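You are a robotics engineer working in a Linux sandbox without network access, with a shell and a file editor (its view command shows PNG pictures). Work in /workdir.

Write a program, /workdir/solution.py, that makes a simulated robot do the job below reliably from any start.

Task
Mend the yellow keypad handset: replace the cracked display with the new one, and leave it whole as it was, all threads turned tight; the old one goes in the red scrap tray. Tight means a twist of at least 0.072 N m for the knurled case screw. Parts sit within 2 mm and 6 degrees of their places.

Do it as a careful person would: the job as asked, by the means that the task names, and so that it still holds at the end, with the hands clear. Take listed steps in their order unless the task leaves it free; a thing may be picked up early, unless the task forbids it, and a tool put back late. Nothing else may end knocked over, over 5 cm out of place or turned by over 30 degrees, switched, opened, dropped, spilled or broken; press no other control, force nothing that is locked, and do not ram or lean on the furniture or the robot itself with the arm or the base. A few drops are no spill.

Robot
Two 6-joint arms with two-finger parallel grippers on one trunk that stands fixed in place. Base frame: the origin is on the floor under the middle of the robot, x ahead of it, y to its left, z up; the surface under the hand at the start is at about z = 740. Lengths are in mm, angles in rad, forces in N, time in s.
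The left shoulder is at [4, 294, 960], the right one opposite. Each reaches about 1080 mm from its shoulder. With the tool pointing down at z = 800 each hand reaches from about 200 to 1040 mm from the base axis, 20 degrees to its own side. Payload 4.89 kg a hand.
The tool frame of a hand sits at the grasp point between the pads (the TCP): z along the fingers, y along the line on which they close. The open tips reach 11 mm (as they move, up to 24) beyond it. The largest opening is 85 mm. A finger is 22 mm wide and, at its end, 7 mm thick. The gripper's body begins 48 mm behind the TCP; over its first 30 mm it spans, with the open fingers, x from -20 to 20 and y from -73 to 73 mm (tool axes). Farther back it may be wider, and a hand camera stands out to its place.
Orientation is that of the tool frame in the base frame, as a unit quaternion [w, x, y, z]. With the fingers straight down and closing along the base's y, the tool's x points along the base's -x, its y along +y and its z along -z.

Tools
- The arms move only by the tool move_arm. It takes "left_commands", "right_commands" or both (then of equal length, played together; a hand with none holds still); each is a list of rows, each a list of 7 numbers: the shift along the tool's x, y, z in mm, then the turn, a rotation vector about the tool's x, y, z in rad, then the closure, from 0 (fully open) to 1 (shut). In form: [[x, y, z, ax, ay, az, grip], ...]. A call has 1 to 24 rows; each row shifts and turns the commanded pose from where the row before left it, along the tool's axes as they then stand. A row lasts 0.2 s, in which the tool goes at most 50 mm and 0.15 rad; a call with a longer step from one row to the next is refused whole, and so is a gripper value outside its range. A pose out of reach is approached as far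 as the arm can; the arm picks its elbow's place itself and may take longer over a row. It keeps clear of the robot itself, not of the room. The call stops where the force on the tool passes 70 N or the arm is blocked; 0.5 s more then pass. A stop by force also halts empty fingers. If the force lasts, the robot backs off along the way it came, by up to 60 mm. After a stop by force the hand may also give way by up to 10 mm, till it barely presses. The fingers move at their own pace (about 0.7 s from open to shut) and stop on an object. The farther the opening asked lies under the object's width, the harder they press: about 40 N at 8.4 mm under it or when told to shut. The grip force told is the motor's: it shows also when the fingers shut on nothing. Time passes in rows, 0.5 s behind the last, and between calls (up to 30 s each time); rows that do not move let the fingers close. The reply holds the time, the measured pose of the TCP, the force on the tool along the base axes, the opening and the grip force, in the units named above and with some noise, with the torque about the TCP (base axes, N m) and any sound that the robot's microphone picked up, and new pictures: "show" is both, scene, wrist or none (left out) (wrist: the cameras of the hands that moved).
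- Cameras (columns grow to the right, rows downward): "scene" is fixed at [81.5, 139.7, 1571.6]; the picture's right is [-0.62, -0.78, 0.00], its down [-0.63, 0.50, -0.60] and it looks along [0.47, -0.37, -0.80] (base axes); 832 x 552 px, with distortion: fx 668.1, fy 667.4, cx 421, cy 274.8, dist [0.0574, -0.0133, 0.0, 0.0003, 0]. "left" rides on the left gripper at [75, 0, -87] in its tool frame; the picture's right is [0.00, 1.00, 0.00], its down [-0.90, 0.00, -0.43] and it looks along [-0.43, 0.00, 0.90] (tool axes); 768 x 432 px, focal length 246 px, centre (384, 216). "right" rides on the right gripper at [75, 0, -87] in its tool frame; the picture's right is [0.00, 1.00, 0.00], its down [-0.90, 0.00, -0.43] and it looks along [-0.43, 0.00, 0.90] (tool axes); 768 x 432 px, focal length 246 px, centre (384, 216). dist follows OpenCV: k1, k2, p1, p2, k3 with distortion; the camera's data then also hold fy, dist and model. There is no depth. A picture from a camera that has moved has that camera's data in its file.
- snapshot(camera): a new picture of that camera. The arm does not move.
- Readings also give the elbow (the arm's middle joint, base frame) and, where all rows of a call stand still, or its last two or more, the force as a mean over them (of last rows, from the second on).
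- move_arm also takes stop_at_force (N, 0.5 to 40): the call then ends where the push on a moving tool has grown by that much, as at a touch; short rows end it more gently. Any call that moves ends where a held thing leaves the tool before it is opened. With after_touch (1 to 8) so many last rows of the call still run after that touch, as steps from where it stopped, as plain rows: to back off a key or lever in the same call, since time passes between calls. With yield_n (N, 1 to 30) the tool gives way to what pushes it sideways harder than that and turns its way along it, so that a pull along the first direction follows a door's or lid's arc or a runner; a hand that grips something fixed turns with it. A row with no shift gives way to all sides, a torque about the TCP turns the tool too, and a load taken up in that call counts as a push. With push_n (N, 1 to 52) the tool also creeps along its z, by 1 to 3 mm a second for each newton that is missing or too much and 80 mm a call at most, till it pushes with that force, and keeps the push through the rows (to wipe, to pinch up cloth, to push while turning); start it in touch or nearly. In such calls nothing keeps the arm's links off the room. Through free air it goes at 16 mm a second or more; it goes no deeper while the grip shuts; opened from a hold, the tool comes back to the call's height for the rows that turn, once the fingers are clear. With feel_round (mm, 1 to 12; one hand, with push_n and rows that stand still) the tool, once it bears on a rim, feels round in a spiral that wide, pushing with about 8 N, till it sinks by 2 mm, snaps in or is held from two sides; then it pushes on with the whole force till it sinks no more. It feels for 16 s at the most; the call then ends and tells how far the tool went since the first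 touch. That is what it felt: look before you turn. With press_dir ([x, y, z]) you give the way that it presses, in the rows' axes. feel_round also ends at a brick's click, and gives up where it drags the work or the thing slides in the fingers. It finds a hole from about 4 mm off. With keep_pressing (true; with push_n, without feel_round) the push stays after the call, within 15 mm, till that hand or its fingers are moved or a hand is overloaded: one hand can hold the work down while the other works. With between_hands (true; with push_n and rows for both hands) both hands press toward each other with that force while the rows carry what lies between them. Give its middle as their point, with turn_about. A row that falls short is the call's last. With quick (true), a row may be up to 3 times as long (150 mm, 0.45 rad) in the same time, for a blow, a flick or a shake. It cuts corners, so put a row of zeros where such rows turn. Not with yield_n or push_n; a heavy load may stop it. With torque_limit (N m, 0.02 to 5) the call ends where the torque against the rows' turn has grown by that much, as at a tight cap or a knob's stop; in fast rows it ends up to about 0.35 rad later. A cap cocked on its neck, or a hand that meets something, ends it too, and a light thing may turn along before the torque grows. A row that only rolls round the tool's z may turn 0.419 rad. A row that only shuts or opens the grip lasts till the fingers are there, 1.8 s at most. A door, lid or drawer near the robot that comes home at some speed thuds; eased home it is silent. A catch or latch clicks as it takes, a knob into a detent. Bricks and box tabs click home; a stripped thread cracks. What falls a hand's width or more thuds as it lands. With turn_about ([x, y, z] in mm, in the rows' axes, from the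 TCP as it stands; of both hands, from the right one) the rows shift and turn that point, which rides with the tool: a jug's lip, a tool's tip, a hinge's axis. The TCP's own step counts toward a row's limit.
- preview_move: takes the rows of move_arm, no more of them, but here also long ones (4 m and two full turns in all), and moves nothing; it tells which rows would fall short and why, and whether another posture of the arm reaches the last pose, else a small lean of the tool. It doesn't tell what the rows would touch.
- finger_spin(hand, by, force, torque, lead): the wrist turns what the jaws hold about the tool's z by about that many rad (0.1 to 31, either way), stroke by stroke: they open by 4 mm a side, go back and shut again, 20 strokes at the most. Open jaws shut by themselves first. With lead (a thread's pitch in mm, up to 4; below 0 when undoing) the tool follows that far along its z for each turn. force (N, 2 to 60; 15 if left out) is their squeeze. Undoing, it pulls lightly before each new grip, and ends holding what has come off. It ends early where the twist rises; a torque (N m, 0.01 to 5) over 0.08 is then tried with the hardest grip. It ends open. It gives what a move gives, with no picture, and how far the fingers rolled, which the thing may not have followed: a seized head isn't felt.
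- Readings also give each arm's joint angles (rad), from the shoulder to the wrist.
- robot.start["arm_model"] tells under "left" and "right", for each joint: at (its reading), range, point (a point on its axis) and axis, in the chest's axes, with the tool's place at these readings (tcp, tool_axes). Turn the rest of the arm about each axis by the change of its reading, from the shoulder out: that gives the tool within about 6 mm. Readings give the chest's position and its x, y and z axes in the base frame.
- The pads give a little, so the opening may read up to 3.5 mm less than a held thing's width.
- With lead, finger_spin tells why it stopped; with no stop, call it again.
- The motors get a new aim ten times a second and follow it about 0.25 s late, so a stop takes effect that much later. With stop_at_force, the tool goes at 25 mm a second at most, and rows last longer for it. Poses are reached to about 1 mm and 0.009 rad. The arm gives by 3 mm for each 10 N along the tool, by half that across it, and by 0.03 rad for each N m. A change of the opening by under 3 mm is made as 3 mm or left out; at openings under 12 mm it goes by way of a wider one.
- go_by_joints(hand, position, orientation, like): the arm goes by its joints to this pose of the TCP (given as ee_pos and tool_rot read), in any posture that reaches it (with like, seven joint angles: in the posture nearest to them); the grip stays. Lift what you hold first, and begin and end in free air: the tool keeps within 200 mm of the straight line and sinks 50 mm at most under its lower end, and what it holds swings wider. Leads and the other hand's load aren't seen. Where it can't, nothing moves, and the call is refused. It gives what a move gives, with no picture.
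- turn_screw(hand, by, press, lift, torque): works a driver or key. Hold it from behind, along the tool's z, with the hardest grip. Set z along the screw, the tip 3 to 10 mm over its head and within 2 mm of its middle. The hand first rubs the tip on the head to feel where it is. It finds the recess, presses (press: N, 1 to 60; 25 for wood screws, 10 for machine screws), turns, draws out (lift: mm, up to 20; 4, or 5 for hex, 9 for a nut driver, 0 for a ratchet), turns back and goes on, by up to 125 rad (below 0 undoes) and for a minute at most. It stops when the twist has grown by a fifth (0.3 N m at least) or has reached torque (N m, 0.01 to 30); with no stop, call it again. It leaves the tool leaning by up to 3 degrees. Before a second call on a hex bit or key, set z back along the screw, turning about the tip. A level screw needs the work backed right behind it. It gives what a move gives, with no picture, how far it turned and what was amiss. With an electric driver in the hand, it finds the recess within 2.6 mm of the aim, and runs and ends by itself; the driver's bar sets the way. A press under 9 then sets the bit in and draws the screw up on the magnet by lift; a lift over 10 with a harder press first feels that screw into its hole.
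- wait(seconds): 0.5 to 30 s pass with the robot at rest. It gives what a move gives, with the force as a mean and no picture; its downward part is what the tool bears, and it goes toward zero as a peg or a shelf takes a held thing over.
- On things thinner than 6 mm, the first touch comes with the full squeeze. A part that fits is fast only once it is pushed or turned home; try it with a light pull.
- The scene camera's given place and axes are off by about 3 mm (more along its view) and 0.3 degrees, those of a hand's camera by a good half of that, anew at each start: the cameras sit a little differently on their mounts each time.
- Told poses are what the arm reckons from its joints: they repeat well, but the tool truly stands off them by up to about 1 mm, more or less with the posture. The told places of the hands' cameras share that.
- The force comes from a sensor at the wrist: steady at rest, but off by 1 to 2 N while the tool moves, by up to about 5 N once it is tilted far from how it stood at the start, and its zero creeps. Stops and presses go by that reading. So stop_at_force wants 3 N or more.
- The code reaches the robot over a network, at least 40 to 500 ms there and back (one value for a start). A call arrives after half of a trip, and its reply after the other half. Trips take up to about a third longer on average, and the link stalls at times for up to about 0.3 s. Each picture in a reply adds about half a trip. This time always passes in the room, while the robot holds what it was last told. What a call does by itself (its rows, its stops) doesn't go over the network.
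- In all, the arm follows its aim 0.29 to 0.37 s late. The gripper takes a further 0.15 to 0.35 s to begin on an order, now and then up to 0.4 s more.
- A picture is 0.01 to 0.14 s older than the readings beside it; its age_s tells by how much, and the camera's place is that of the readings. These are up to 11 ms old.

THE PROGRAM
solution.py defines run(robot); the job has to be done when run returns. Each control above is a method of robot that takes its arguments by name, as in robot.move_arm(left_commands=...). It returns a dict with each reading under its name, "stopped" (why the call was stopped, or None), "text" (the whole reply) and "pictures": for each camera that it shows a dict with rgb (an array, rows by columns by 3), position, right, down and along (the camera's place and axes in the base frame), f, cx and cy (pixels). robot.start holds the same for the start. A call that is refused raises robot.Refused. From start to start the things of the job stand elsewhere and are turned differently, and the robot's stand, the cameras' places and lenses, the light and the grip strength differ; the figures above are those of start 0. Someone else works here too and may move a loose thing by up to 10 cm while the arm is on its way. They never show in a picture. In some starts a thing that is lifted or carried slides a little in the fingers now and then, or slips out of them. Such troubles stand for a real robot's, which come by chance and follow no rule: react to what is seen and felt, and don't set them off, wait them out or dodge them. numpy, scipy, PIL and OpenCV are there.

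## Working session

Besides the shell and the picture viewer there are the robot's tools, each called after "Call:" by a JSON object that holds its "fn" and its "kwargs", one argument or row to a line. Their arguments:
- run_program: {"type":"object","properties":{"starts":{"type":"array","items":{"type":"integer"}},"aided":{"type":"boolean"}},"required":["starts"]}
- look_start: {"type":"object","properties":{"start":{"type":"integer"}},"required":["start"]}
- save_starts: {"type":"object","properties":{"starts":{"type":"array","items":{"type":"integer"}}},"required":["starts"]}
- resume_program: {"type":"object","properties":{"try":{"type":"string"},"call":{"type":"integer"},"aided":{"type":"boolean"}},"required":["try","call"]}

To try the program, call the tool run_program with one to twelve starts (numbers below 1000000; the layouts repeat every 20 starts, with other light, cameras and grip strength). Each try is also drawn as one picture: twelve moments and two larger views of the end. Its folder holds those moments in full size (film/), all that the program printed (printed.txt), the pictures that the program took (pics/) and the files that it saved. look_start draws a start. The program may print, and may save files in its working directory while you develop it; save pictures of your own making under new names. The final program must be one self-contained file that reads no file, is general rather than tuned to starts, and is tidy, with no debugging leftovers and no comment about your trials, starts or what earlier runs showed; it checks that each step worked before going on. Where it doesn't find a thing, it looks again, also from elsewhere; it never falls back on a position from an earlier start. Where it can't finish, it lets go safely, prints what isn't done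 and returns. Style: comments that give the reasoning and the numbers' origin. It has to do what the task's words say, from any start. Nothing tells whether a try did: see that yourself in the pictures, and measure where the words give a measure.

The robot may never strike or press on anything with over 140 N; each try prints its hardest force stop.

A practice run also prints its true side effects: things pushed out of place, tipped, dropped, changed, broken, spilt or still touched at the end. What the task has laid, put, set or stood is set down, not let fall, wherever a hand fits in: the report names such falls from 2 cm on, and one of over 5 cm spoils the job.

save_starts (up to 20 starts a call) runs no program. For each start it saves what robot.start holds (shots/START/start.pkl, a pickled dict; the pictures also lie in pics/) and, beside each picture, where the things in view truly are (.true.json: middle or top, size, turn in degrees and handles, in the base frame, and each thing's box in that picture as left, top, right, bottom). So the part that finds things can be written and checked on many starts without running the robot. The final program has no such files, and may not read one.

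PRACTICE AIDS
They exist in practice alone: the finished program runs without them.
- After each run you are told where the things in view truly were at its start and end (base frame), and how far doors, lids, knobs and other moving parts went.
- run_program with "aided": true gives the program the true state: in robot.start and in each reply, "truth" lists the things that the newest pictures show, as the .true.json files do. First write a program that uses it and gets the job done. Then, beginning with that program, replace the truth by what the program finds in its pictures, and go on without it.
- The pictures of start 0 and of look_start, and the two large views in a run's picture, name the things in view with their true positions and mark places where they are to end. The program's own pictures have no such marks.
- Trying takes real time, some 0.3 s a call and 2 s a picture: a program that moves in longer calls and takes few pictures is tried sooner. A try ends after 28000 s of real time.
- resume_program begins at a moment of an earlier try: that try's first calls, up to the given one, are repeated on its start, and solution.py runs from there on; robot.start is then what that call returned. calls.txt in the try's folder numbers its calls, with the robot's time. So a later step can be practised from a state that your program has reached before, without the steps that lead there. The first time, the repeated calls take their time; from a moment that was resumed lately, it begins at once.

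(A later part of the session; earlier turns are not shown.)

View /tmp/v125.png

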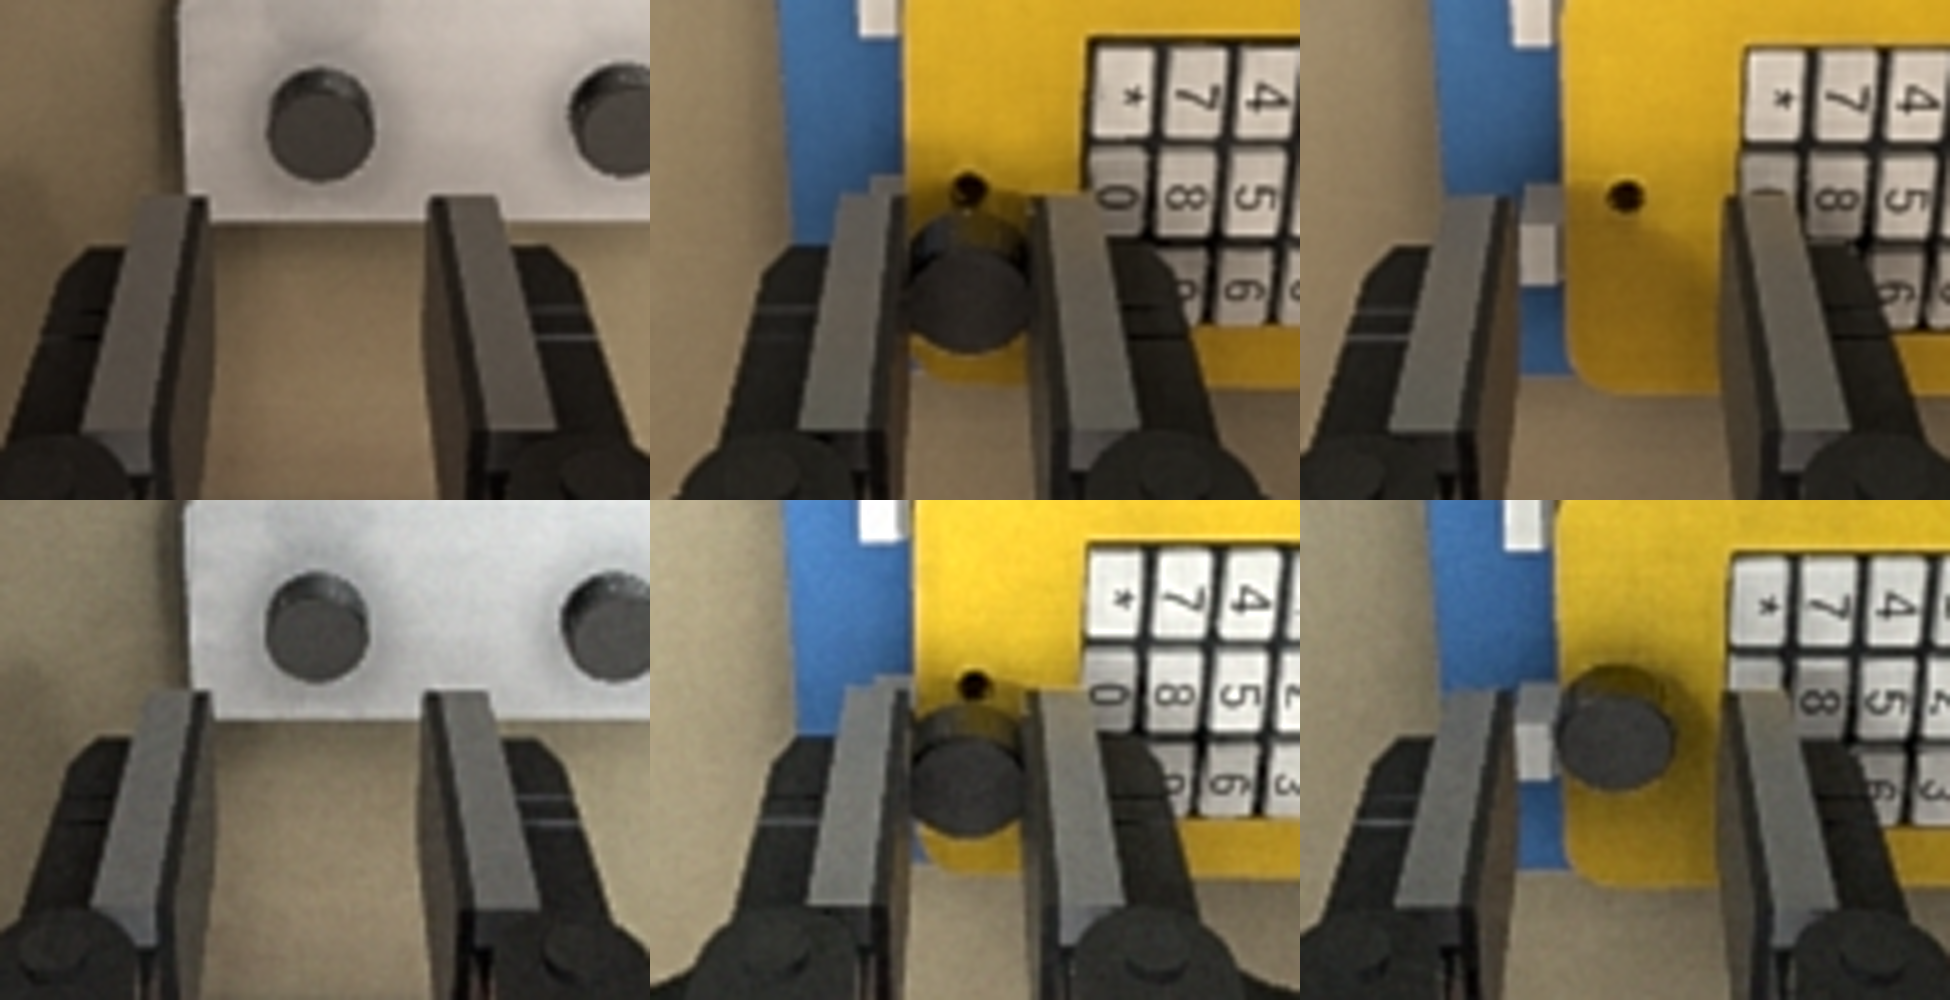

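```bash
cd /workdir && for f in x_rel x_drops x_bias; do echo "=== $f"; cat dev/$f.py; done; echo ==== tail; cat dev/tail.py
```

```text
=== x_rel
import pickle
def run(robot):
    S = pickle.loads(STATE)
    hand = Hand(robot, 'right'); hand.mount = S['mount']; hand.closure = 1.0
    st(hand, 'start'); truth(robot, 'held')
    hand.by(3).rest().go(); st(hand, 'raised')
    hand.jaws(24.7).go(); st(hand, 'open'); truth(robot, 'open')
    hand.by(7, 15).go(); truth(robot, 'up')
=== x_drops
def drop(job, part, goal, share):
    hand = job.hand
    hand.to(at_height(hand.aim @ part.held, job.bench + BODY_TOP + part.carry) @ inv(part.held), 12).go()
    goal = job.above(goal, part.carry) @ inv(part.held)
    hand.to(flat(*hand.aim[:3, 3], yaw_of(goal)) if not part.period else hand.aim).go()
    hand.to(goal, 25)
    k = max(0, int(share * len(hand.rows)) - 2)
    hand.closure = 1 - (part.width + 6) / 85
    for r in hand.rows[k:]: r[6] = hand.closure
    try: hand.rest(3).go()
    except Mishap as m: print(m)
    job.carried = None
    part.at = levelled(hand.at @ part.held)
    hand.jaws(85).to(job.above(hand.aim, 100)).rest(5).go()
def survey_fallen(job, part, key):
    hand = job.hand
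    x, y = hand.aim[:2, 3]
    hand.to(job.above(flat(x, y, 0), 220)).arrive()
    r = job.robot.snapshot(camera='right')
    c = [t for t in r['truth'] if key in t['name'] and 'centre' in t]
    if key == 'case screw':
        c = [t for t in c if apart(flat(*t['centre']), part.twin.at) > 8]
    if not c: print('LOST', part.name); return
    t = c[0]; x, y, z = t['centre']
    print('FALLEN', part.name, job.robot.n, t, 'H', twist(job.handset.at)[[0, 1, 5]], 'GUESS', list(map(float, twist(part.at)[[0, 1, 5]].round(2))))
    if key == 'retainer':
        print('RIDERS', [(t['name'], t['centre'], t['yaw'], t['tilt']) for t in r['truth'] if 'centre' in t and t['name'] in ('keypad', 'earpiece') or 'earpiece' in t['name']])
    gx, gy = part.at[:2, 3]
    part.at = flat(x, y, z)
    rng = np.random.default_rng(int(x * y) % 1000)
    hand.to(job.above(flat(gx, gy, 0), 100)).arrive(); job.look()
    x, y = x + rng.uniform(-2, 2), y + rng.uniform(-2, 2)
    for yaw in (np.pi / 2, -np.pi / 2, 0):
        hand.to(job.above(flat(x, y, 0, yaw))).arrive(); job.look()
def run(robot):
    robot = Spy(robot)
    job = Job(robot)
    seed = int(abs(sum(robot.start['right_ee_pos']) * 1000 + robot.start['pictures']['scene']['rgb'].sum()))
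    rng = np.random.default_rng(seed)
    steps = job.steps()
    steps[0][1](); steps[1][1]()
    pickle.dump(dict(bench=job.bench, mount=job.hand.mount, things={n: (t.at, t.edges) for n, t in _state(job).items()}), open('state_999.pkl', 'wb'))
    try:
        for s in job.screws:
            job.unscrew(s)
            drop(job, s, job.block.at @ flat(0, 20 * np.sign(s.seat[0, 3]), 0), rng.uniform(0.1, 1))
            survey_fallen(job, s, 'case screw')
        job.pick(job.cover); drop(job, job.cover, job.board.at @ job.cover.stand, rng.uniform(0.35, 1)); survey_fallen(job, job.cover, 'cover')
        job.handset.edges = SHELL_EDGES
        job.pick(job.retainer)
        side = job.board.at @ job.retainer.stand if apart(job.cover.at, job.handset.at) > 170 else job.handset.at @ flat(0, -110, 0)
        drop(job, job.retainer, side, rng.uniform(0.3, 1)); survey_fallen(job, job.retainer, 'retainer')
        job.handset.edges = BODY_EDGES
        job.pick(job.old); drop(job, job.old, job.tray.at, rng.uniform(0.1, 0.8)); survey_fallen(job, job.old, 'cracked')
        job.pick(job.new); drop(job, job.new, job.handset.at @ job.new.seat, rng.uniform(0.2, 1)); survey_fallen(job, job.new, 'new display')
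    except (Mishap, Unfinished) as m:
        print('ended', m)
=== x_bias
import pickle
def run(robot):
    S = pickle.loads(STATE)
    hand = Hand(robot, 'right'); hand.closure = 1.0; hand.mount = S['mount']
    H = S['things']['handset'][0]
    rng = np.random.default_rng(0)
    c = H[:3, 3] + (0, 0, 50)
    for yaw in (0, 1.57, 2.8, -1.57, -2.8, 0):
        E, P, Q = [], [], []
        for k in range(8):
            d = np.array([(k * 0.375) % 1 + 2 * (k % 2), (k * 0.625) % 1 + 2 * (k % 2), (k * 0.125) % 1])
            hand.to(flat(*(c + d), yaw)).rest().go()
            r = robot.snapshot(camera='right')
            v = View(r['pictures']['right'], hand.at @ FLIP, hand.opening, hand.mount)
            t = [t for t in r['truth'] if 'case screw' in t['name'] and t['centre'][2] > 778][0]
            E.append((hand.at @ flat(0, 0, -25))[:3, 3] - t['centre'])
            Ts, q = v.fit(SCREW_EDGES, hand.at @ flat(0, 0, -25.45), (2, 2, 0.01, .001, .001, .001)); Q.append(twist(inv(hand.at) @ Ts)[:3])
            v.hide(SCREW_EDGES, Ts)
            T, q = v.fit(np.vstack([COVER_EDGES, CRADLE_EDGES]), H, LEVEL); P.append(T[:3, 3])
        print('yaw', yaw, 'told-true', np.mean(E, 0), 'handset', np.mean(P, 0), np.std(P, 0), 'seen', np.mean(Q, 0), 'cam in tool', p6(inv(hand.at @ FLIP) @ v.told))
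==== tail
# ---- development logging
import pickle, time, traceback, inspect
np.set_printoptions(suppress=True, precision=2, linewidth=220)
RESUME = None
_log = open('debug.txt', 'w')
def log(*a):
    print(*a, file=_log, flush=True)
def p6(T):
    t = twist(T); return '[%.2f %.2f %.2f | %.0f %.0f %.0f]' % (*t[:3], *(t[3:] * 1000))
def who():
    return '<'.join(f.function for f in inspect.stack(0)[2:7] if f.function not in ('go', '_go', '_fit', 'wrapped', 'call', 'run', '<module>', '_run', 'arrive', '_look'))
class Spy:
    def __init__(s, robot):
        s.robot, s.start, s.Refused, s.n = robot, robot.start, robot.Refused, (RESUME[1] if RESUME else 0)
    def move_arm(s, **k):
        r = s.robot.move_arm(**k); s.n += 1
        notes = [l for l in r['text'].split('\n') if l and not l.startswith(('left_', 'right_', 'chest', 'time_s', 'right joints', 'left joints'))]
        side = 'right' if 'right_commands' in k else 'left'
        w, x, y, z = r[side + '_tool_rot']; T = pose(r[side + '_ee_pos'], Rotation.from_quat([x, y, z, w]).as_rotvec()) @ FLIP
        log(f"#{s.n} t={r['time_s']} {who()} n={len(k[side + '_commands'])} {p6(T)} F={r.get(side + '_mean force', r[side + '_force'])} Tz={r[side + '_ft_torque'][2]} w={r[side + '_width']} ff={r[side + '_finger_force']} q7={r[side + '_joint angles'][6]} {[n[:110] for n in notes] or ''}")
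        return r
    def preview_move(s, **k):
        r = s.robot.preview_move(**k); s.n += 1
        log(f"#{s.n} PREVIEW {r['text'][:200]!r}")
        return r
    def snapshot(s, **k):
        r = s.robot.snapshot(**k); s.n += 1
        log(f"#{s.n} PIC {who()}")
        if r.get('truth'):
            log('      truth:', '; '.join(f"{t['name'][-12:]} {t['centre'][0]:.0f},{t['centre'][1]:.0f},{t['centre'][2]:.0f} y{t['yaw'] + 90:.0f} t{t.get('tilt')}" for t in r['truth'] if 'centre' in t and any(n in t['name'] for n in ('display', 'cover', 'screw', 'keypad', 'earpiece', 'body', 'tray', 'spares'))))
        return r
_names = {len(v): k for k, v in list(globals().items()) if k.endswith('_EDGES')}
_fit0 = View.fit
def _fit(s, edges, T, spread, *a, **k):
    R, q = _fit0(s, edges, T, spread, *a, **k)
    log(f"      fit {_names.get(len(edges), len(edges))} {[n for n in ('LEVEL', 'SEATED', 'LOOSE', 'IN_PADS', 'UPRIGHT') if globals()[n] is spread]} {p6(R)} q={q:.2f} d={p6(inv(T) @ R)}")
    return R, q
View.fit = _fit
_cal0 = calibrate
def calibrate(*a):
    m, T, q = _cal0(*a); log('      calibrate mount', p6(m), 'at', p6(T), 'q=%.2f' % q); return m, T, q
_print = print
def print(*a, **k):
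    _print(*a, **k)
    if 'file' not in k: log('>>>', *a)
_insp0 = Job.inspect
def _insp(job, part, *a):
    T, share = _insp0(job, part, *a); log('   inspect', part.name, twist(T), 'tilt', tilt_of(T), share); return T, share
Job.inspect = _insp
_steps0 = Job.steps
def _state(job):
    things = {t.name: t for t in [*vars(job).values(), *job.screws] if isinstance(t, Thing)}
    return things
def _steps(job):
    out = []
    for i, (name, f) in enumerate(_steps0(job)):
        def wrapped(f=f, i=i):
            h = job.hand
            if h.rows: h.go()
            st = dict(step=i, bench=job.bench, mount=h.mount, aim=h.aim, closure=h.closure, things={n: (t.at, t.edges) for n, t in _state(job).items()})
            pickle.dump(st, open(f'state_{job.robot.n}.pkl', 'wb')); log(f'==== step {i} at call {job.robot.n}')
            f()
        out.append((name, wrapped))
    if RESUME:
        st = pickle.loads(STATE); h = job.hand
        job.bench, h.mount, h.aim, h.closure = st['bench'], st['mount'], st['aim'], st['closure']
        if h.mount is not None and np.linalg.norm(h.mount[:3, 3]) < 20:
            h.mount = pose(Rotation.from_rotvec((-0.3487, -0.3485, 1.5423)).as_matrix().T @ np.array([75, 0, -88.0])) @ h.mount
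        for n, t in _state(job).items():
            t.at = st['things'][n][0]
        if job.new.at is None and job.board.at is not None: job.new.at = job.board.at @ job.new.stand
        job.handset.period = np.pi
        job.handset.edges = {1: COVER_EDGES, 2: COVER_EDGES, 3: COVER_EDGES, 4: BODY_EDGES, 5: BODY_EDGES, 6: BODY_EDGES, 7: SHELL_EDGES, 8: COVER_EDGES}.get(st['step'], job.handset.edges)
        out = out[st['step']:RESUME[2]]
    return out
Job.steps = _steps
_run = run
def run(robot):
    try: _run(Spy(robot))
    except Exception: log(traceback.format_exc()); raise
```

```bash
cd /workdir && ls runs | tr '\n' ' '; echo; for d in runs/*; do if grep -q "x_rel\|def rel_\|RELEASE" $d/solution.py 2>/dev/null; then echo REL $d; fi; done; ls *.md *.txt 2>/dev/null
```

```text
002_start0 003_start0 004_start0 005_start0 006_start0 007_start0 008_start0 009_start1 010_start2 011_start22 012_start22 013_start22 014_start22 015_start22 016_start22 017_start22 018_start22 019_start23 019_start24 019_start25 019_start26 020_start23 020_start27 021_start27 022_start27 023_start27 024_start27 025_start27 026_start28 026_start29 026_start30 026_start31 026_start32 026_start33 026_start34 026_start35 026_start36 026_start37 026_start38 026_start39 027_start37 028_start37 029_start37 030_start37 031_start37 032_start37 033_start34 034_start34 035_start34 036_start34 037_start34 038_start34 039_start34 040_start34 041_start34 042_start34 043_start34 044_start34 045_start37 046_start34 047_start40 047_start41 047_start42 047_start43 047_start44 047_start45 047_start46 047_start47 047_start48 047_start49 047_start52 047_start56 048_start52 049_start52 050_start52 051_start60 051_start61 051_start62 051_start63 051_start64 051_start65 051_start66 051_start67 051_start68 051_start69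 051_start70 051_start71 052_start60 052_start61 052_start62 052_start63 052_start64 052_start65 052_start66 052_start67 052_start68 052_start69 052_start70 052_start71 053_start60 054_start72 054_start73 054_start74 054_start75 055_start76 055_start77 055_start78 055_start79 055_start80 055_start81 056_start82 056_start83 056_start84 056_start85 057_start86 057_start87 057_start88 057_start89 057_start90 057_start91 057_start92 057_start93 057_start94 057_start95 057_start96 057_start97 058_start97 059_start100 059_start101 059_start102 059_start103 059_start104 059_start105 059_start106 059_start107 059_start108 059_start97 059_start98 059_start99 060_start109 060_start110 060_start111 060_start112 060_start113 060_start114 060_start115 060_start116 060_start117 060_start118 060_start119 060_start120 061_start121 061_start122 061_start123 061_start124 061_start125 061_start126 061_start127 061_start128 
debug.txt
```

```bash
cd /workdir && for r in 027 028 029 030 031 032 033 034 035 036 037 038 039 040 041 042 043 044 045 046; do d=$(ls -d runs/${r}_*); echo "######## $d $(ls $d | tr '\n' ' ')"; head -c 900 $d/printed.txt; echo; done 2>/dev/null | cut -c1-230 | head -190; cat dev/xh.py
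```

```text
######## runs/027_start37 calls.txt film.png printed.txt solution.py 
{'name': 'new display', 'centre': [657.0, -210.0, 765.0], 'yaw': -89.0, 'tilt': 2, 'foot_top_z': [762.0, 768.0]}
{'name': 'display retainer', 'centre': [635.0, -208.0, 767.0], 'yaw': -89.0, 'tilt': 1, 'foot_top_z': [762.0, 772.0]}
{'name': 'keypad', 'centre': [607.0, -209.0, 772.0], 'yaw': -89.0, 'tilt': 1, 'foot_top_z': [768.0, 776.0]}
{'name': 'yellow front cover', 'centre': [634.0, -209.0, 769.0], 'yaw': -89.0, 'tilt': 1, 'foot_top_z': [762.0, 776.0]}
{'name': 'knurled case screw', 'centre': [574.0, -210.0, 775.0], 'yaw': -118.0, 'tilt': 0, 'foot_top_z': [768.0, 781.0]}
{'name': 'knurled case screw', 'centre': [536.0, -338.0, 753.0], 'yaw': -37.0, 'tilt': 0, 'foot_top_z': [746.0, 759.0]}
{'name': 'handset body', 'centre': [635.0, -210.0, 762.0], 'yaw': -90.0, 'tilt': 0, 'foot_top_z': [752.0, 772.0]}

######## runs/028_start37 calls.txt film.png printed.txt solution.py 
{'name': 'new display', 'centre': [657.0, -210.0, 765.0], 'yaw': -89.0, 'tilt': 2, 'foot_top_z': [762.0, 768.0]}
{'name': 'display retainer', 'centre': [635.0, -208.0, 767.0], 'yaw': -89.0, 'tilt': 1, 'foot_top_z': [762.0, 772.0]}
{'name': 'keypad', 'centre': [607.0, -209.0, 772.0], 'yaw': -89.0, 'tilt': 1, 'foot_top_z': [768.0, 776.0]}
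{'name': 'yellow front cover', 'centre': [634.0, -209.0, 769.0], 'yaw': -89.0, 'tilt': 1, 'foot_top_z': [762.0, 776.0]}
{'name': 'knurled case screw', 'centre': [574.0, -210.0, 777.0], 'yaw': 154.0, 'tilt': 0, 'foot_top_z': [771.0, 784.0]}
{'name': 'knurled case screw', 'centre': [536.0, -338.0, 753.0], 'yaw': -37.0, 'tilt': 0, 'foot_top_z': [746.0, 759.0]}
{'name': 'handset body', 'centre': [635.0, -210.0, 762.0], 'yaw': -90.0, 'tilt': 0, 'foot_top_z': [752.0, 772.0]}

######## runs/029_start37 calls.txt film.png printed.txt solution.py 
{'name': 'new display', 'centre': [657.0, -210.0, 765.0], 'yaw': -89.0, 'tilt': 2, 'foot_top_z': [762.0, 768.0]}
{'name': 'display retainer', 'centre': [635.0, -208.0, 767.0], 'yaw': -89.0, 'tilt': 1, 'foot_top_z': [762.0, 772.0]}
{'name': 'keypad', 'centre': [607.0, -209.0, 772.0], 'yaw': -89.0, 'tilt': 1, 'foot_top_z': [768.0, 776.0]}
{'name': 'earpiece capsule', 'centre': [682.0, -207.0, 772.0], 'yaw': -88.0, 'tilt': 1, 'foot_top_z': [770.0, 774.0]}
{'name': 'yellow front cover', 'centre': [634.0, -209.0, 769.0], 'yaw': -89.0, 'tilt': 1, 'foot_top_z': [762.0, 777.0]}
{'name': 'knurled case screw', 'centre': [574.0, -210.0, 776.0], 'yaw': -161.0, 'tilt': 0, 'foot_top_z': [770.0, 783.0]}
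{'name': 'knurled case screw', 'centre': [536.0, -338.0, 753.0], 'yaw': -37.0, 'tilt': 0, 'foot_top_z': [746.0, 759.0]}
{'name': 'handset body', 'centre': [635.0, -210.0, 762.0], 'yaw': -90.0, 'tilt': 0
######## runs/030_start37 calls.txt film.png printed.txt solution.py 
{'name': 'new display', 'centre': [657.0, -210.0, 765.0], 'yaw': -89.0, 'tilt': 2, 'foot_top_z': [762.0, 768.0]}
{'name': 'display retainer', 'centre': [635.0, -208.0, 767.0], 'yaw': -89.0, 'tilt': 2, 'foot_top_z': [762.0, 772.0]}
{'name': 'keypad', 'centre': [607.0, -209.0, 772.0], 'yaw': -89.0, 'tilt': 2, 'foot_top_z': [768.0, 776.0]}
{'name': 'earpiece capsule', 'centre': [682.0, -207.0, 773.0], 'yaw': -88.0, 'tilt': 2, 'foot_top_z': [771.0, 775.0]}
{'name': 'yellow front cover', 'centre': [634.0, -209.0, 770.0], 'yaw': -89.0, 'tilt': 2, 'foot_top_z': [762.0, 777.0]}
{'name': 'knurled case screw', 'centre': [574.0, -210.0, 778.0], 'yaw': -44.0, 'tilt': 0, 'foot_top_z': [771.0, 784.0]}
{'name': 'knurled case screw', 'centre': [536.0, -338.0, 753.0], 'yaw': -37.0, 'tilt': 0, 'foot_top_z': [746.0, 759.0]}
{'name': 'handset body', 'centre': [635.0, -210.0, 762.0], 'yaw': -90.0, 'tilt': 0,
######## runs/031_start37 calls.txt film.png printed.txt solution.py 
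{'name': 'new display', 'centre': [657.0, -210.0, 765.0], 'yaw': -89.0, 'tilt': 2, 'foot_top_z': [762.0, 768.0]}
{'name': 'display retainer', 'centre': [635.0, -208.0, 767.0], 'yaw': -89.0, 'tilt': 1, 'foot_top_z': [762.0, 772.0]}
{'name': 'keypad', 'centre': [607.0, -209.0, 772.0], 'yaw': -89.0, 'tilt': 1, 'foot_top_z': [768.0, 776.0]}
{'name': 'earpiece capsule', 'centre': [682.0, -207.0, 772.0], 'yaw': -88.0, 'tilt': 1, 'foot_top_z': [770.0, 774.0]}
{'name': 'yellow front cover', 'centre': [634.0, -209.0, 769.0], 'yaw': -89.0, 'tilt': 1, 'foot_top_z': [762.0, 776.0]}
{'name': 'knurled case screw', 'centre': [574.0, -210.0, 777.0], 'yaw': 155.0, 'tilt': 0, 'foot_top_z': [771.0, 784.0]}
{'name': 'knurled case screw', 'centre': [536.0, -338.0, 753.0], 'yaw': -37.0, 'tilt': 0, 'foot_top_z': [746.0, 759.0]}
{'name': 'handset body', 'centre': [635.0, -210.0, 762.0], 'yaw': -90.0, 'tilt': 0,
######## runs/032_start37 calls.txt film.png printed.txt solution.py 
start [572.80 -208.30 806.70 | 6 4 4] F [-0.3  0.3  0.6] Tz -0.01 w 13.6
z 803.2 [573.10 -208.80 802.80 | 2 4 4] F [ 0.81 -1.19 -0.04] Tz -0.02 w 13.6
  display 655,-210,765 y0 t2; retainer 634,-209,766 y0 t2; nt cover 635,-209,769 y0 t2; se screw 574,-209,779 y46 t2; se screw 536,-338,753 y53 t0; set body 635,-210,763 y0 t2
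z 802.7 [573.10 -208.70 803.00 | 2 2 4] F [ 1.57 -1.73  0.75] Tz 0.0 w 13.6
  display 655,-210,765 y0 t2; retainer 634,-209,767 y0 t2; nt cover 635,-209,769 y0 t2; se screw 574,-209,779 y46 t2; se screw 536,-338,753 y53 t0; set body 635,-210,763 y0 t2
z 802.2 [573.10 -208.70 802.40 | 2 2 4] F [ 0.81 -1.72  0.83] Tz -0.01 w 13.6
  display 655,-210,765 y0 t2; retainer 634,-209,766 y0 t2; nt cover 635,-209,768 y0 t2; se screw 574,-209,778 y46 t2; se screw 536,-338,753 y53 t0; set body 635,-210,763 y0 t2
z 801.7 [573.00 -208.80 802.30 | 2 -0 4] F [ 0.66 -2.28  1.47] Tz 0
######## runs/033_start34 calls.txt film.png printed.txt solution.py 
yaw 0 told-true [-0.62  0.06 -1.09] handset [ 733.21 -210.12  761.41] [0.15 0.08 0.01] seen [ -0.76   0.03 -25.45] cam in tool [75.72 -0.08 -88.05 | -348 -347 1543]
yaw 1.57 told-true [-0.7   0.06 -1.57] handset [ 733.25 -210.18  761.45] [0.08 0.08 0.01] seen [  0.37   0.85 -25.45] cam in tool [75.03 0.35 -87.89 | -351 -349 1542]
yaw 2.8 told-true [-0.56 -0.14 -1.14] handset [ 733.34 -210.17  761.5 ] [0.11 0.1  0.01] seen [  1.25  -0.32 -25.45] cam in tool [74.26 0.09 -88.03 | -348 -350 1542]
yaw -1.57 told-true [-0.46 -0.05 -1.42] handset [ 733.23 -209.98  761.52] [0.09 0.07 0.05] seen [ -0.07  -0.79 -25.45] cam in tool [74.97 -0.80 -87.91 | -348 -348 1542]
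yaw -2.8 told-true [-0.73 -0.23 -1.57] handset [ 733.41 -209.99  761.47] [0.13 0.15 0.01] seen [  0.86  -0.17 -25.45] cam in tool [74.40 -0.33 -88.11 | -347 -350 1542]
yaw 0 told-true [-0.34 -0.2  -1.01] handset [ 733.22 -210.03  761
######## runs/034_start34 calls.txt film.png printed.txt solution.py 
start [672.30 -210.20 801.20 | 0 -2 -2] F [-0.29  0.23  2.73] Tz 0.0 w 13.6
  display 759,-210,765 y-1 t2; retainer 735,-210,766 y0 t1; nt cover 735,-210,768 y0 t1; se screw 674,-210,778 y43 t0; se screw 634,-339,753 y54 t0; set body 735,-210,762 y0 t0
roll 0 [672.40 -209.70 801.20 | -2 -2 -401] F [0.1 0.7 3.2] Tz 0.02 w 13.6
  display 759,-210,765 y-1 t2; retainer 735,-210,766 y0 t1; nt cover 735,-210,768 y0 t1; se screw 674,-210,778 y20 t0; se screw 634,-339,753 y54 t0; set body 735,-210,762 y0 t0
roll 1 [672.40 -209.90 801.30 | 6 -2 -801] F [0.5 3.4 3.5] Tz 0.02 w 13.6
  display 759,-210,765 y-1 t2; retainer 735,-210,767 y0 t1; nt cover 734,-210,769 y0 t1; se screw 674,-210,778 y-3 t1; se screw 634,-339,753 y54 t0; set body 735,-210,762 y0 t1
roll 2 [672.70 -209.40 801.30 | 4 -4 -1204] F [2.8 1.9 3.1] Tz 0.02 w 13.6
  display 759,-210,766 y-1 t3; retainer 735,-211,767 y0 t1; nt cover 
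######## runs/035_start34 calls.txt film.png printed.txt solution.py 
['stopped', 'text', 'taken', 'truth', 'pictures']
0 0 screw [ -0.57   0.12 -25.45] cover [734.08 -210.50 761.48 | -0 0 5] 0.88 both [734.38 -210.35 761.39 | 0 -0 1] 0.83 sight 0.65
-61 0 screw [  0.4   -0.04 -25.45] cover [733.89 -210.36 761.46 | -0 0 4] 0.88 both [734.10 -209.85 761.40 | 0 0 2] 0.79 sight 0.41
61 0 screw [  0.07  -0.04 -25.45] cover [733.67 -210.43 761.37 | 0 0 5] 1.00 both [733.69 -210.40 761.41 | 0 -0 6] 0.88 sight 0.75
0 3.0 screw [  0.59  -0.06 -25.45] cover [733.73 -210.45 761.51 | 0 0 6] 0.93 both [734.17 -210.27 761.49 | 0 -0 2] 0.85 sight 0.60
-61 3.0 screw [  0.09   0.14 -25.45] cover [734.03 -210.09 761.43 | -0 0 5] 0.98 both [734.04 -210.05 761.43 | 0 -0 3] 0.83 sight 0.80
-61 1.57 screw [  0.14   0.22 -25.45] cover [733.89 -210.15 761.39 | 0 0 4] 0.99 both [733.96 -210.03 761.32 | 0 0 4] 0.75 sight 0.87
-61 -1.57 screw [  0.12   0.15 -25.45] cover [733.70 -2
######## runs/036_start34 calls.txt film.png printed.txt solution.py 
OFF (0, 0) [673.80 -210.70 807.50 | 2 -2 -2] F [ 0.5 -0.4  0.1] Tz -0.02 w 13.6
   low True [673.80 -210.40 801.50 | 2 -2 -2] F [-0.1 -0.4  0.5] Tz 0.0 w 13.6
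  display 755,-210,764 y1 t0; retainer 735,-210,765 y0 t0; nt cover 735,-210,768 y0 t0; se screw 674,-210,778 y53 t0; se screw 634,-339,753 y54 t0; set body 735,-210,762 y0 t0
   back [673.70 -210.50 802.00 | 2 -4 795] F [ 0.27  0.12 -1.36] Tz -0.13 w 13.2
   up [673.60 -210.60 808.00 | 0 -2 799] F [-0.04  0.18 -1.6 ] Tz -0.04 w 13.2
  display 755,-210,770 y1 t1; retainer 735,-210,771 y0 t1; nt cover 735,-210,773 y1 t1; se screw 674,-210,784 y54 t1; se screw 634,-339,753 y54 t0; set body 735,-210,768 y0 t1
OFF (0.4, 0) [673.90 -210.40 806.60 | -2 -4 0] F [ 0.5  0.3 -1.6] Tz 0.01 w 13.2
   low True [673.70 -210.50 801.30 | -4 -8 0] F [-0.6  0.5  0.6] Tz 0.0 w 13.2
  display 755,-210,764 y0 t0; retainer 735,-210,765 y0 t0; nt cover 7
######## runs/037_start34 calls.txt film.png printed.txt solution.py 
OFF (0.3, 0) 2 True [673.40 -210.40 801.30 | 4 -4 -1569] F [0.6 0.1 0.9] Tz 0.01 w 13.6
  display 755,-210,764 y1 t0; retainer 734,-210,765 y0 t0; nt cover 734,-211,768 y0 t0; se screw 674,-210,778 y-37 t0; se screw 634,-339,753 y54 t0; set body 735,-210,762 y0 t0
  STUCK [673.80 -210.30 802.70 | 2 0 825] F [ 1.01  0.53 -2.11] Tz -0.12 w 13.6

######## runs/038_start34 calls.txt film.png printed.txt solution.py 
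OFF (0.3, 0) 2 False [673.80 -210.40 803.10 | 4 -4 -1569] F [ 0.5 -0.2  0. ] Tz 0.0 w 13.2
  display 755,-210,764 y1 t0; retainer 735,-210,765 y0 t0; nt cover 735,-210,768 y0 t0; se screw 674,-210,780 y-45 t1; se screw 634,-339,753 y54 t0; set body 735,-210,762 y0 t0
OFF (-0.4, 0) 0 True [673.10 -210.20 801.40 | 2 -2 -1569] F [0.8 0.3 0.8] Tz 0.0 w 13.2
  display 759,-210,766 y1 t3; retainer 736,-210,767 y0 t1; nt cover 735,-210,769 y0 t1; se screw 674,-210,778 y-45 t1; se screw 634,-339,753 y54 t0; set body 735,-210,762 y0 t0
OFF (-0.9, 0) 0 True [672.00 -210.40 803.40 | 2 2 -1576] F [-0.1  0.5  0.5] Tz 0.02 w 13.2
  display 759,-210,765 y1 t2; retainer 736,-210,766 y0 t1; nt cover 735,-210,768 y0 t1; se screw 673,-210,780 y-46 t0; se screw 634,-339,753 y54 t0; set body 735,-210,762 y0 t0
OFF (1.0, 0) 0 True [673.80 -210.50 801.20 | 2 4 -1576] F [0.5 0.5 0.5] Tz 0.01 w 13.2
  display 75
######## runs/039_start34 calls.txt film.png printed.txt solution.py 
hover 5 [672.30 -209.90 806.60 | 2 -4 -1571] F [ 0.2 -0.1  0.2] Tz -0.01 w 13.6
low False [672.40 -210.00 803.40 | 2 -4 -1571] F [ 0.3 -0.1  0.1] Tz 0.0 w 13.6
  display 755,-210,764 y1 t0; retainer 735,-210,765 y0 t0; nt cover 735,-210,768 y0 t0; se screw 673,-210,780 y-37 t0; se screw 634,-339,753 y54 t0; set body 735,-210,762 y0 t0
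open [672.40 -210.00 803.40 | 2 -4 -1571] F [ 0.06 -0.13  0.27] Tz 0.01 w 18.0
  display 755,-210,764 y0 t0; retainer 735,-210,765 y0 t0; nt cover 736,-210,768 y0 t0; se screw 674,-210,778 y-34 t0; se screw 634,-339,753 y54 t0; set body 735,-210,762 y0 t0
  display 755,-210,764 y0 t0; retainer 735,-210,765 y0 t0; nt cover 736,-210,768 y0 t0; se screw 674,-210,778 y-34 t0; se screw 634,-339,753 y54 t0; set body 735,-210,762 y0 t0
shut [673.00 -210.00 803.50 | 2 -4 -1571] F [ 1.47 -0.08  0.36] Tz 0.0 w 13.6
  display 754,-210,764 y0 t0; retainer 734,-210,766 
######## runs/040_start34 calls.txt film.png printed.txt solution.py 
OFF (0, 0) err thread [0.8 0.2] err cover [1.32 0.61] z 805.3 [0.  0.4 0.3]
  display 755,-210,764 y0 t0; retainer 735,-210,765 y0 t0; nt cover 736,-210,768 y0 t0; se screw 674,-210,778 y-47 t0; se screw 634,-339,753 y54 t0; set body 735,-210,762 y0 t0
    seen [673.98 -209.38 776.56 | 0 0 0] 0.8297872340425532
    shut [673.80 -210.00 801.80 | -4 -2 -1576] F [-0.48  0.16  0.4 ] Tz 0.02 w 13.6
      display 755,-210,764 y0 t0; retainer 735,-210,765 y0 t0; nt cover 736,-210,768 y0 t0; se screw 675,-210,778 y-47 t0; se screw 634,-339,753 y54 t0; set body 735,-210,762 y0 t0
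OFF (0.8, 0) err thread [ 1.12 -0.32] err cover [ 1.32 -0.5 ] z 805.3 [ 0.   0.5 -0.3]
  display 755,-210,764 y0 t0; retainer 735,-210,765 y0 t0; nt cover 736,-210,768 y0 t0; se screw 677,-210,777 y-58 t31; se screw 634,-339,753 y54 t0; set body 735,-210,762 y0 t0
    seen [673.45 -208.87 776.56 | -0 -0 -0] 0.30612244897
######## runs/041_start34 calls.txt film.png printed.txt solution.py 
hover [673.00 -210.20 806.30 | 4 -4 -1569] F [0.09 0.15 0.18] Tz -0.01 w 13.6
       cover [733.99 -210.25 761.13 | -2 4 6] 0.99  display 755,-210,764 t0; se screw 674,-210,783 t0; set body 735,-210,762 t0
z 803.8 [672.90 -210.20 803.60 | 4 -4 -1569] F [-0.25 -0.06  0.32] Tz 0.0 w 13.6
       cover [733.97 -210.33 761.16 | -2 2 6] 0.97  display 755,-210,764 t0; se screw 674,-210,780 t0; set body 735,-210,762 t0
   up [673.00 -210.20 805.30 | 4 -4 -1569] F [-0.1   0.15  0.18] Tz 0.0 w 13.6
       cover [733.93 -210.33 761.16 | -2 4 6] 0.98  display 755,-210,764 t0; se screw 674,-210,782 t0; set body 735,-210,762 t0
z 803.3 [673.00 -210.20 803.50 | 4 -4 -1569] F [-0.16  0.32  0.17] Tz 0.01 w 13.6
       cover [733.99 -210.36 761.06 | -2 3 6] 0.98  display 755,-210,764 t0; se screw 674,-210,780 t0; set body 735,-210,762 t0
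   up [672.90 -210.10 805.40 | 4 -4 -1569] F [-0.32  0.26 -0.17] Tz 
######## runs/042_start34 calls.txt film.png printed.txt solution.py 
updown3 mean [ 0.56 -0.24  0.21] sd [0.3  0.28 0.27]
[[ 0.4   0.9   0.6   0.4   0.4   0.3   0.6   1.3   0.9   0.7   0.3   0.1   0.5   0.4 ]
 [-0.38 -0.08 -0.08 -0.08  0.02  0.02 -0.88 -0.48 -0.48 -0.48 -0.38 -0.28  0.12  0.12]
 [ 0.5  -0.1   0.3   0.    0.6   0.1   0.    0.5   0.1   0.1  -0.1  -0.1   0.7   0.3 ]]
updown3 fine mean [ 0.64 -0.09  0.17] sd [0.25 0.38 0.19]
[[ 0.7   0.4   0.2   1.    0.7   0.6   0.7   0.6   0.3   1.1   0.9   0.8   0.5   0.4 ]
 [-0.38 -0.28 -0.28  0.22  0.22  0.22 -0.68 -0.68 -0.68  0.22  0.22  0.22  0.22  0.22]
 [-0.2   0.3   0.2   0.4   0.4   0.3   0.   -0.1  -0.1   0.2   0.2   0.2   0.3   0.3 ]]
updown1.5 mean [ 0.41 -0.09  0.28] sd [0.35 0.32 0.33]
[[ 0.7   0.5   0.3   0.5   0.3   0.2   0.6   0.5   0.3   0.1  -0.1  -0.2   1.1   0.9 ]
 [ 0.12  0.12  0.12 -0.68 -0.68 -0.68  0.12  0.12  0.12  0.12  0.12  0.02 -0.08 -0.08]
 [ 0.6   0.6   0.6  -0.2  -0.2  -0.5
######## runs/043_start34 calls.txt debug.txt film.png printed.txt solution.py state_142.pkl 
   insert [  0.07   0.03 -25.45]
   stands [ 0.65 -0.09  2.8 ] 0.609375
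lower screw: twist 0.096 N m after 32.2 rad
lower screw: head -0.0 mm against before
   lies [ 0.36 -0.45  0.04] [-0.78  2.43  1.01] 0.9695652173913043 [-0.01 -0.01 -0.01 -0.01 -0.   -0.    0.01]
True True
   insert [ -0.12   0.13 -25.64]
   stands [ 0.48 -0.11  2.8 ] 0.84375
upper screw: twist 0.092 N m after 31.8 rad
upper screw: head -0.3 mm against before
   lies [ 0.05  0.37 -0.09] [ 0.05  2.63 -4.58] 0.9565217391304348 [-0.01 -0.01 -0.01 -0.01 -0.01  0.    0.  ]
True True
   stands [ 0.68  0.19 -0.  ] 0.828125
lower screw: twist 0.105 N m after 1.4 rad
done: turn the case screws tight

######## runs/044_start34 calls.txt debug.txt film.png printed.txt solution.py state_217.pkl 
   stands [ 0.47  0.36 -0.  ] 0.8515625
lower screw: head -0.0 mm against before
   lies [ 0.13 -0.24  0.29] [-1.64  0.35 -5.22] 0.9652173913043478 [0.18 0.23 0.25 0.22 0.15 0.07 0.03]
True False
   stands [-0.    0.43 -0.  ] 0.78125
upper screw: head +0.2 mm against before
   lies [ 0.02 -0.11  0.25] [-1.17  1.1  -5.68] 0.9695652173913043 [0.17 0.22 0.23 0.21 0.14 0.07 0.03]
True False
something is out of its seat: the handset is opened again
   enter [  0.     0.   -25.71] [  0.03   0.11 -25.71] [  0.     0.   -25.34]
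   enter [  0.     0.   -25.71] [  0.48  -0.06 -25.71] [  0.     0.   -24.74]
   put cover [ 0.47 -0.79  0.47  0.    0.   -0.01]
   put retainer [ 0.32  0.48 -0.    0.    0.   -0.  ]
   sits new display [ 3.87 -1.94  0.62] [-1.17 -4.14  9.11]
   put new display [ 0.36  0.08 -0.87  0.   -0.01 -0.  ]
   sits new display [ 0.14 -0.02  0.01] [-2.54 -0.34 -5.46]
   put retaine
######## runs/045_start37 calls.txt debug.txt film.png printed.txt solution.py state_287.pkl 
   stands [ 0.5   0.57 -0.  ] 0.8046875
lower screw: head +0.4 mm against before
   lies [-0.01  0.5   1.42] [  0.41 -20.39  19.75] 0.9608695652173913 [ 0.04  0.06  0.08  0.07  0.04  0.01 -0.  ]
True False
   stands [ 0.34 -1.11  0.  ] 0.1796875
stopped: the fingers feel nothing where a screw head should be. Not done: turn the case screws tight

######## runs/046_start34 calls.txt debug.txt film.png printed.txt solution.py state_170.pkl 
   stands [-1.29 -0.43  2.8 ] 0.234375
lower screw: it does not stand in its hole
np.set_printoptions(suppress=True, precision=2, linewidth=220)
def p6(T):
    t = twist(T); return '[%.2f %.2f %.2f | %.0f %.0f %.0f]' % (*t[:3], *(t[3:] * 1000))
def truth(robot, tag=''):
    r = robot.snapshot(camera='right')
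    print(tag, '; '.join(f"{t['name'][-8:]} {t['centre'][0]:.0f},{t['centre'][1]:.0f},{t['centre'][2]:.0f} y{t['yaw'] + 90:.0f} t{t.get('tilt')}" for t in r.get('truth', []) if 'centre' in t and any(n in t['name'] for n in ('new display', 'retainer', 'cover', 'case screw', 'handset'))))
def st(hand, tag=''):
    print(tag, p6(hand.at), 'F', hand.force, 'Tz', hand.torque, 'w', hand.opening)
```

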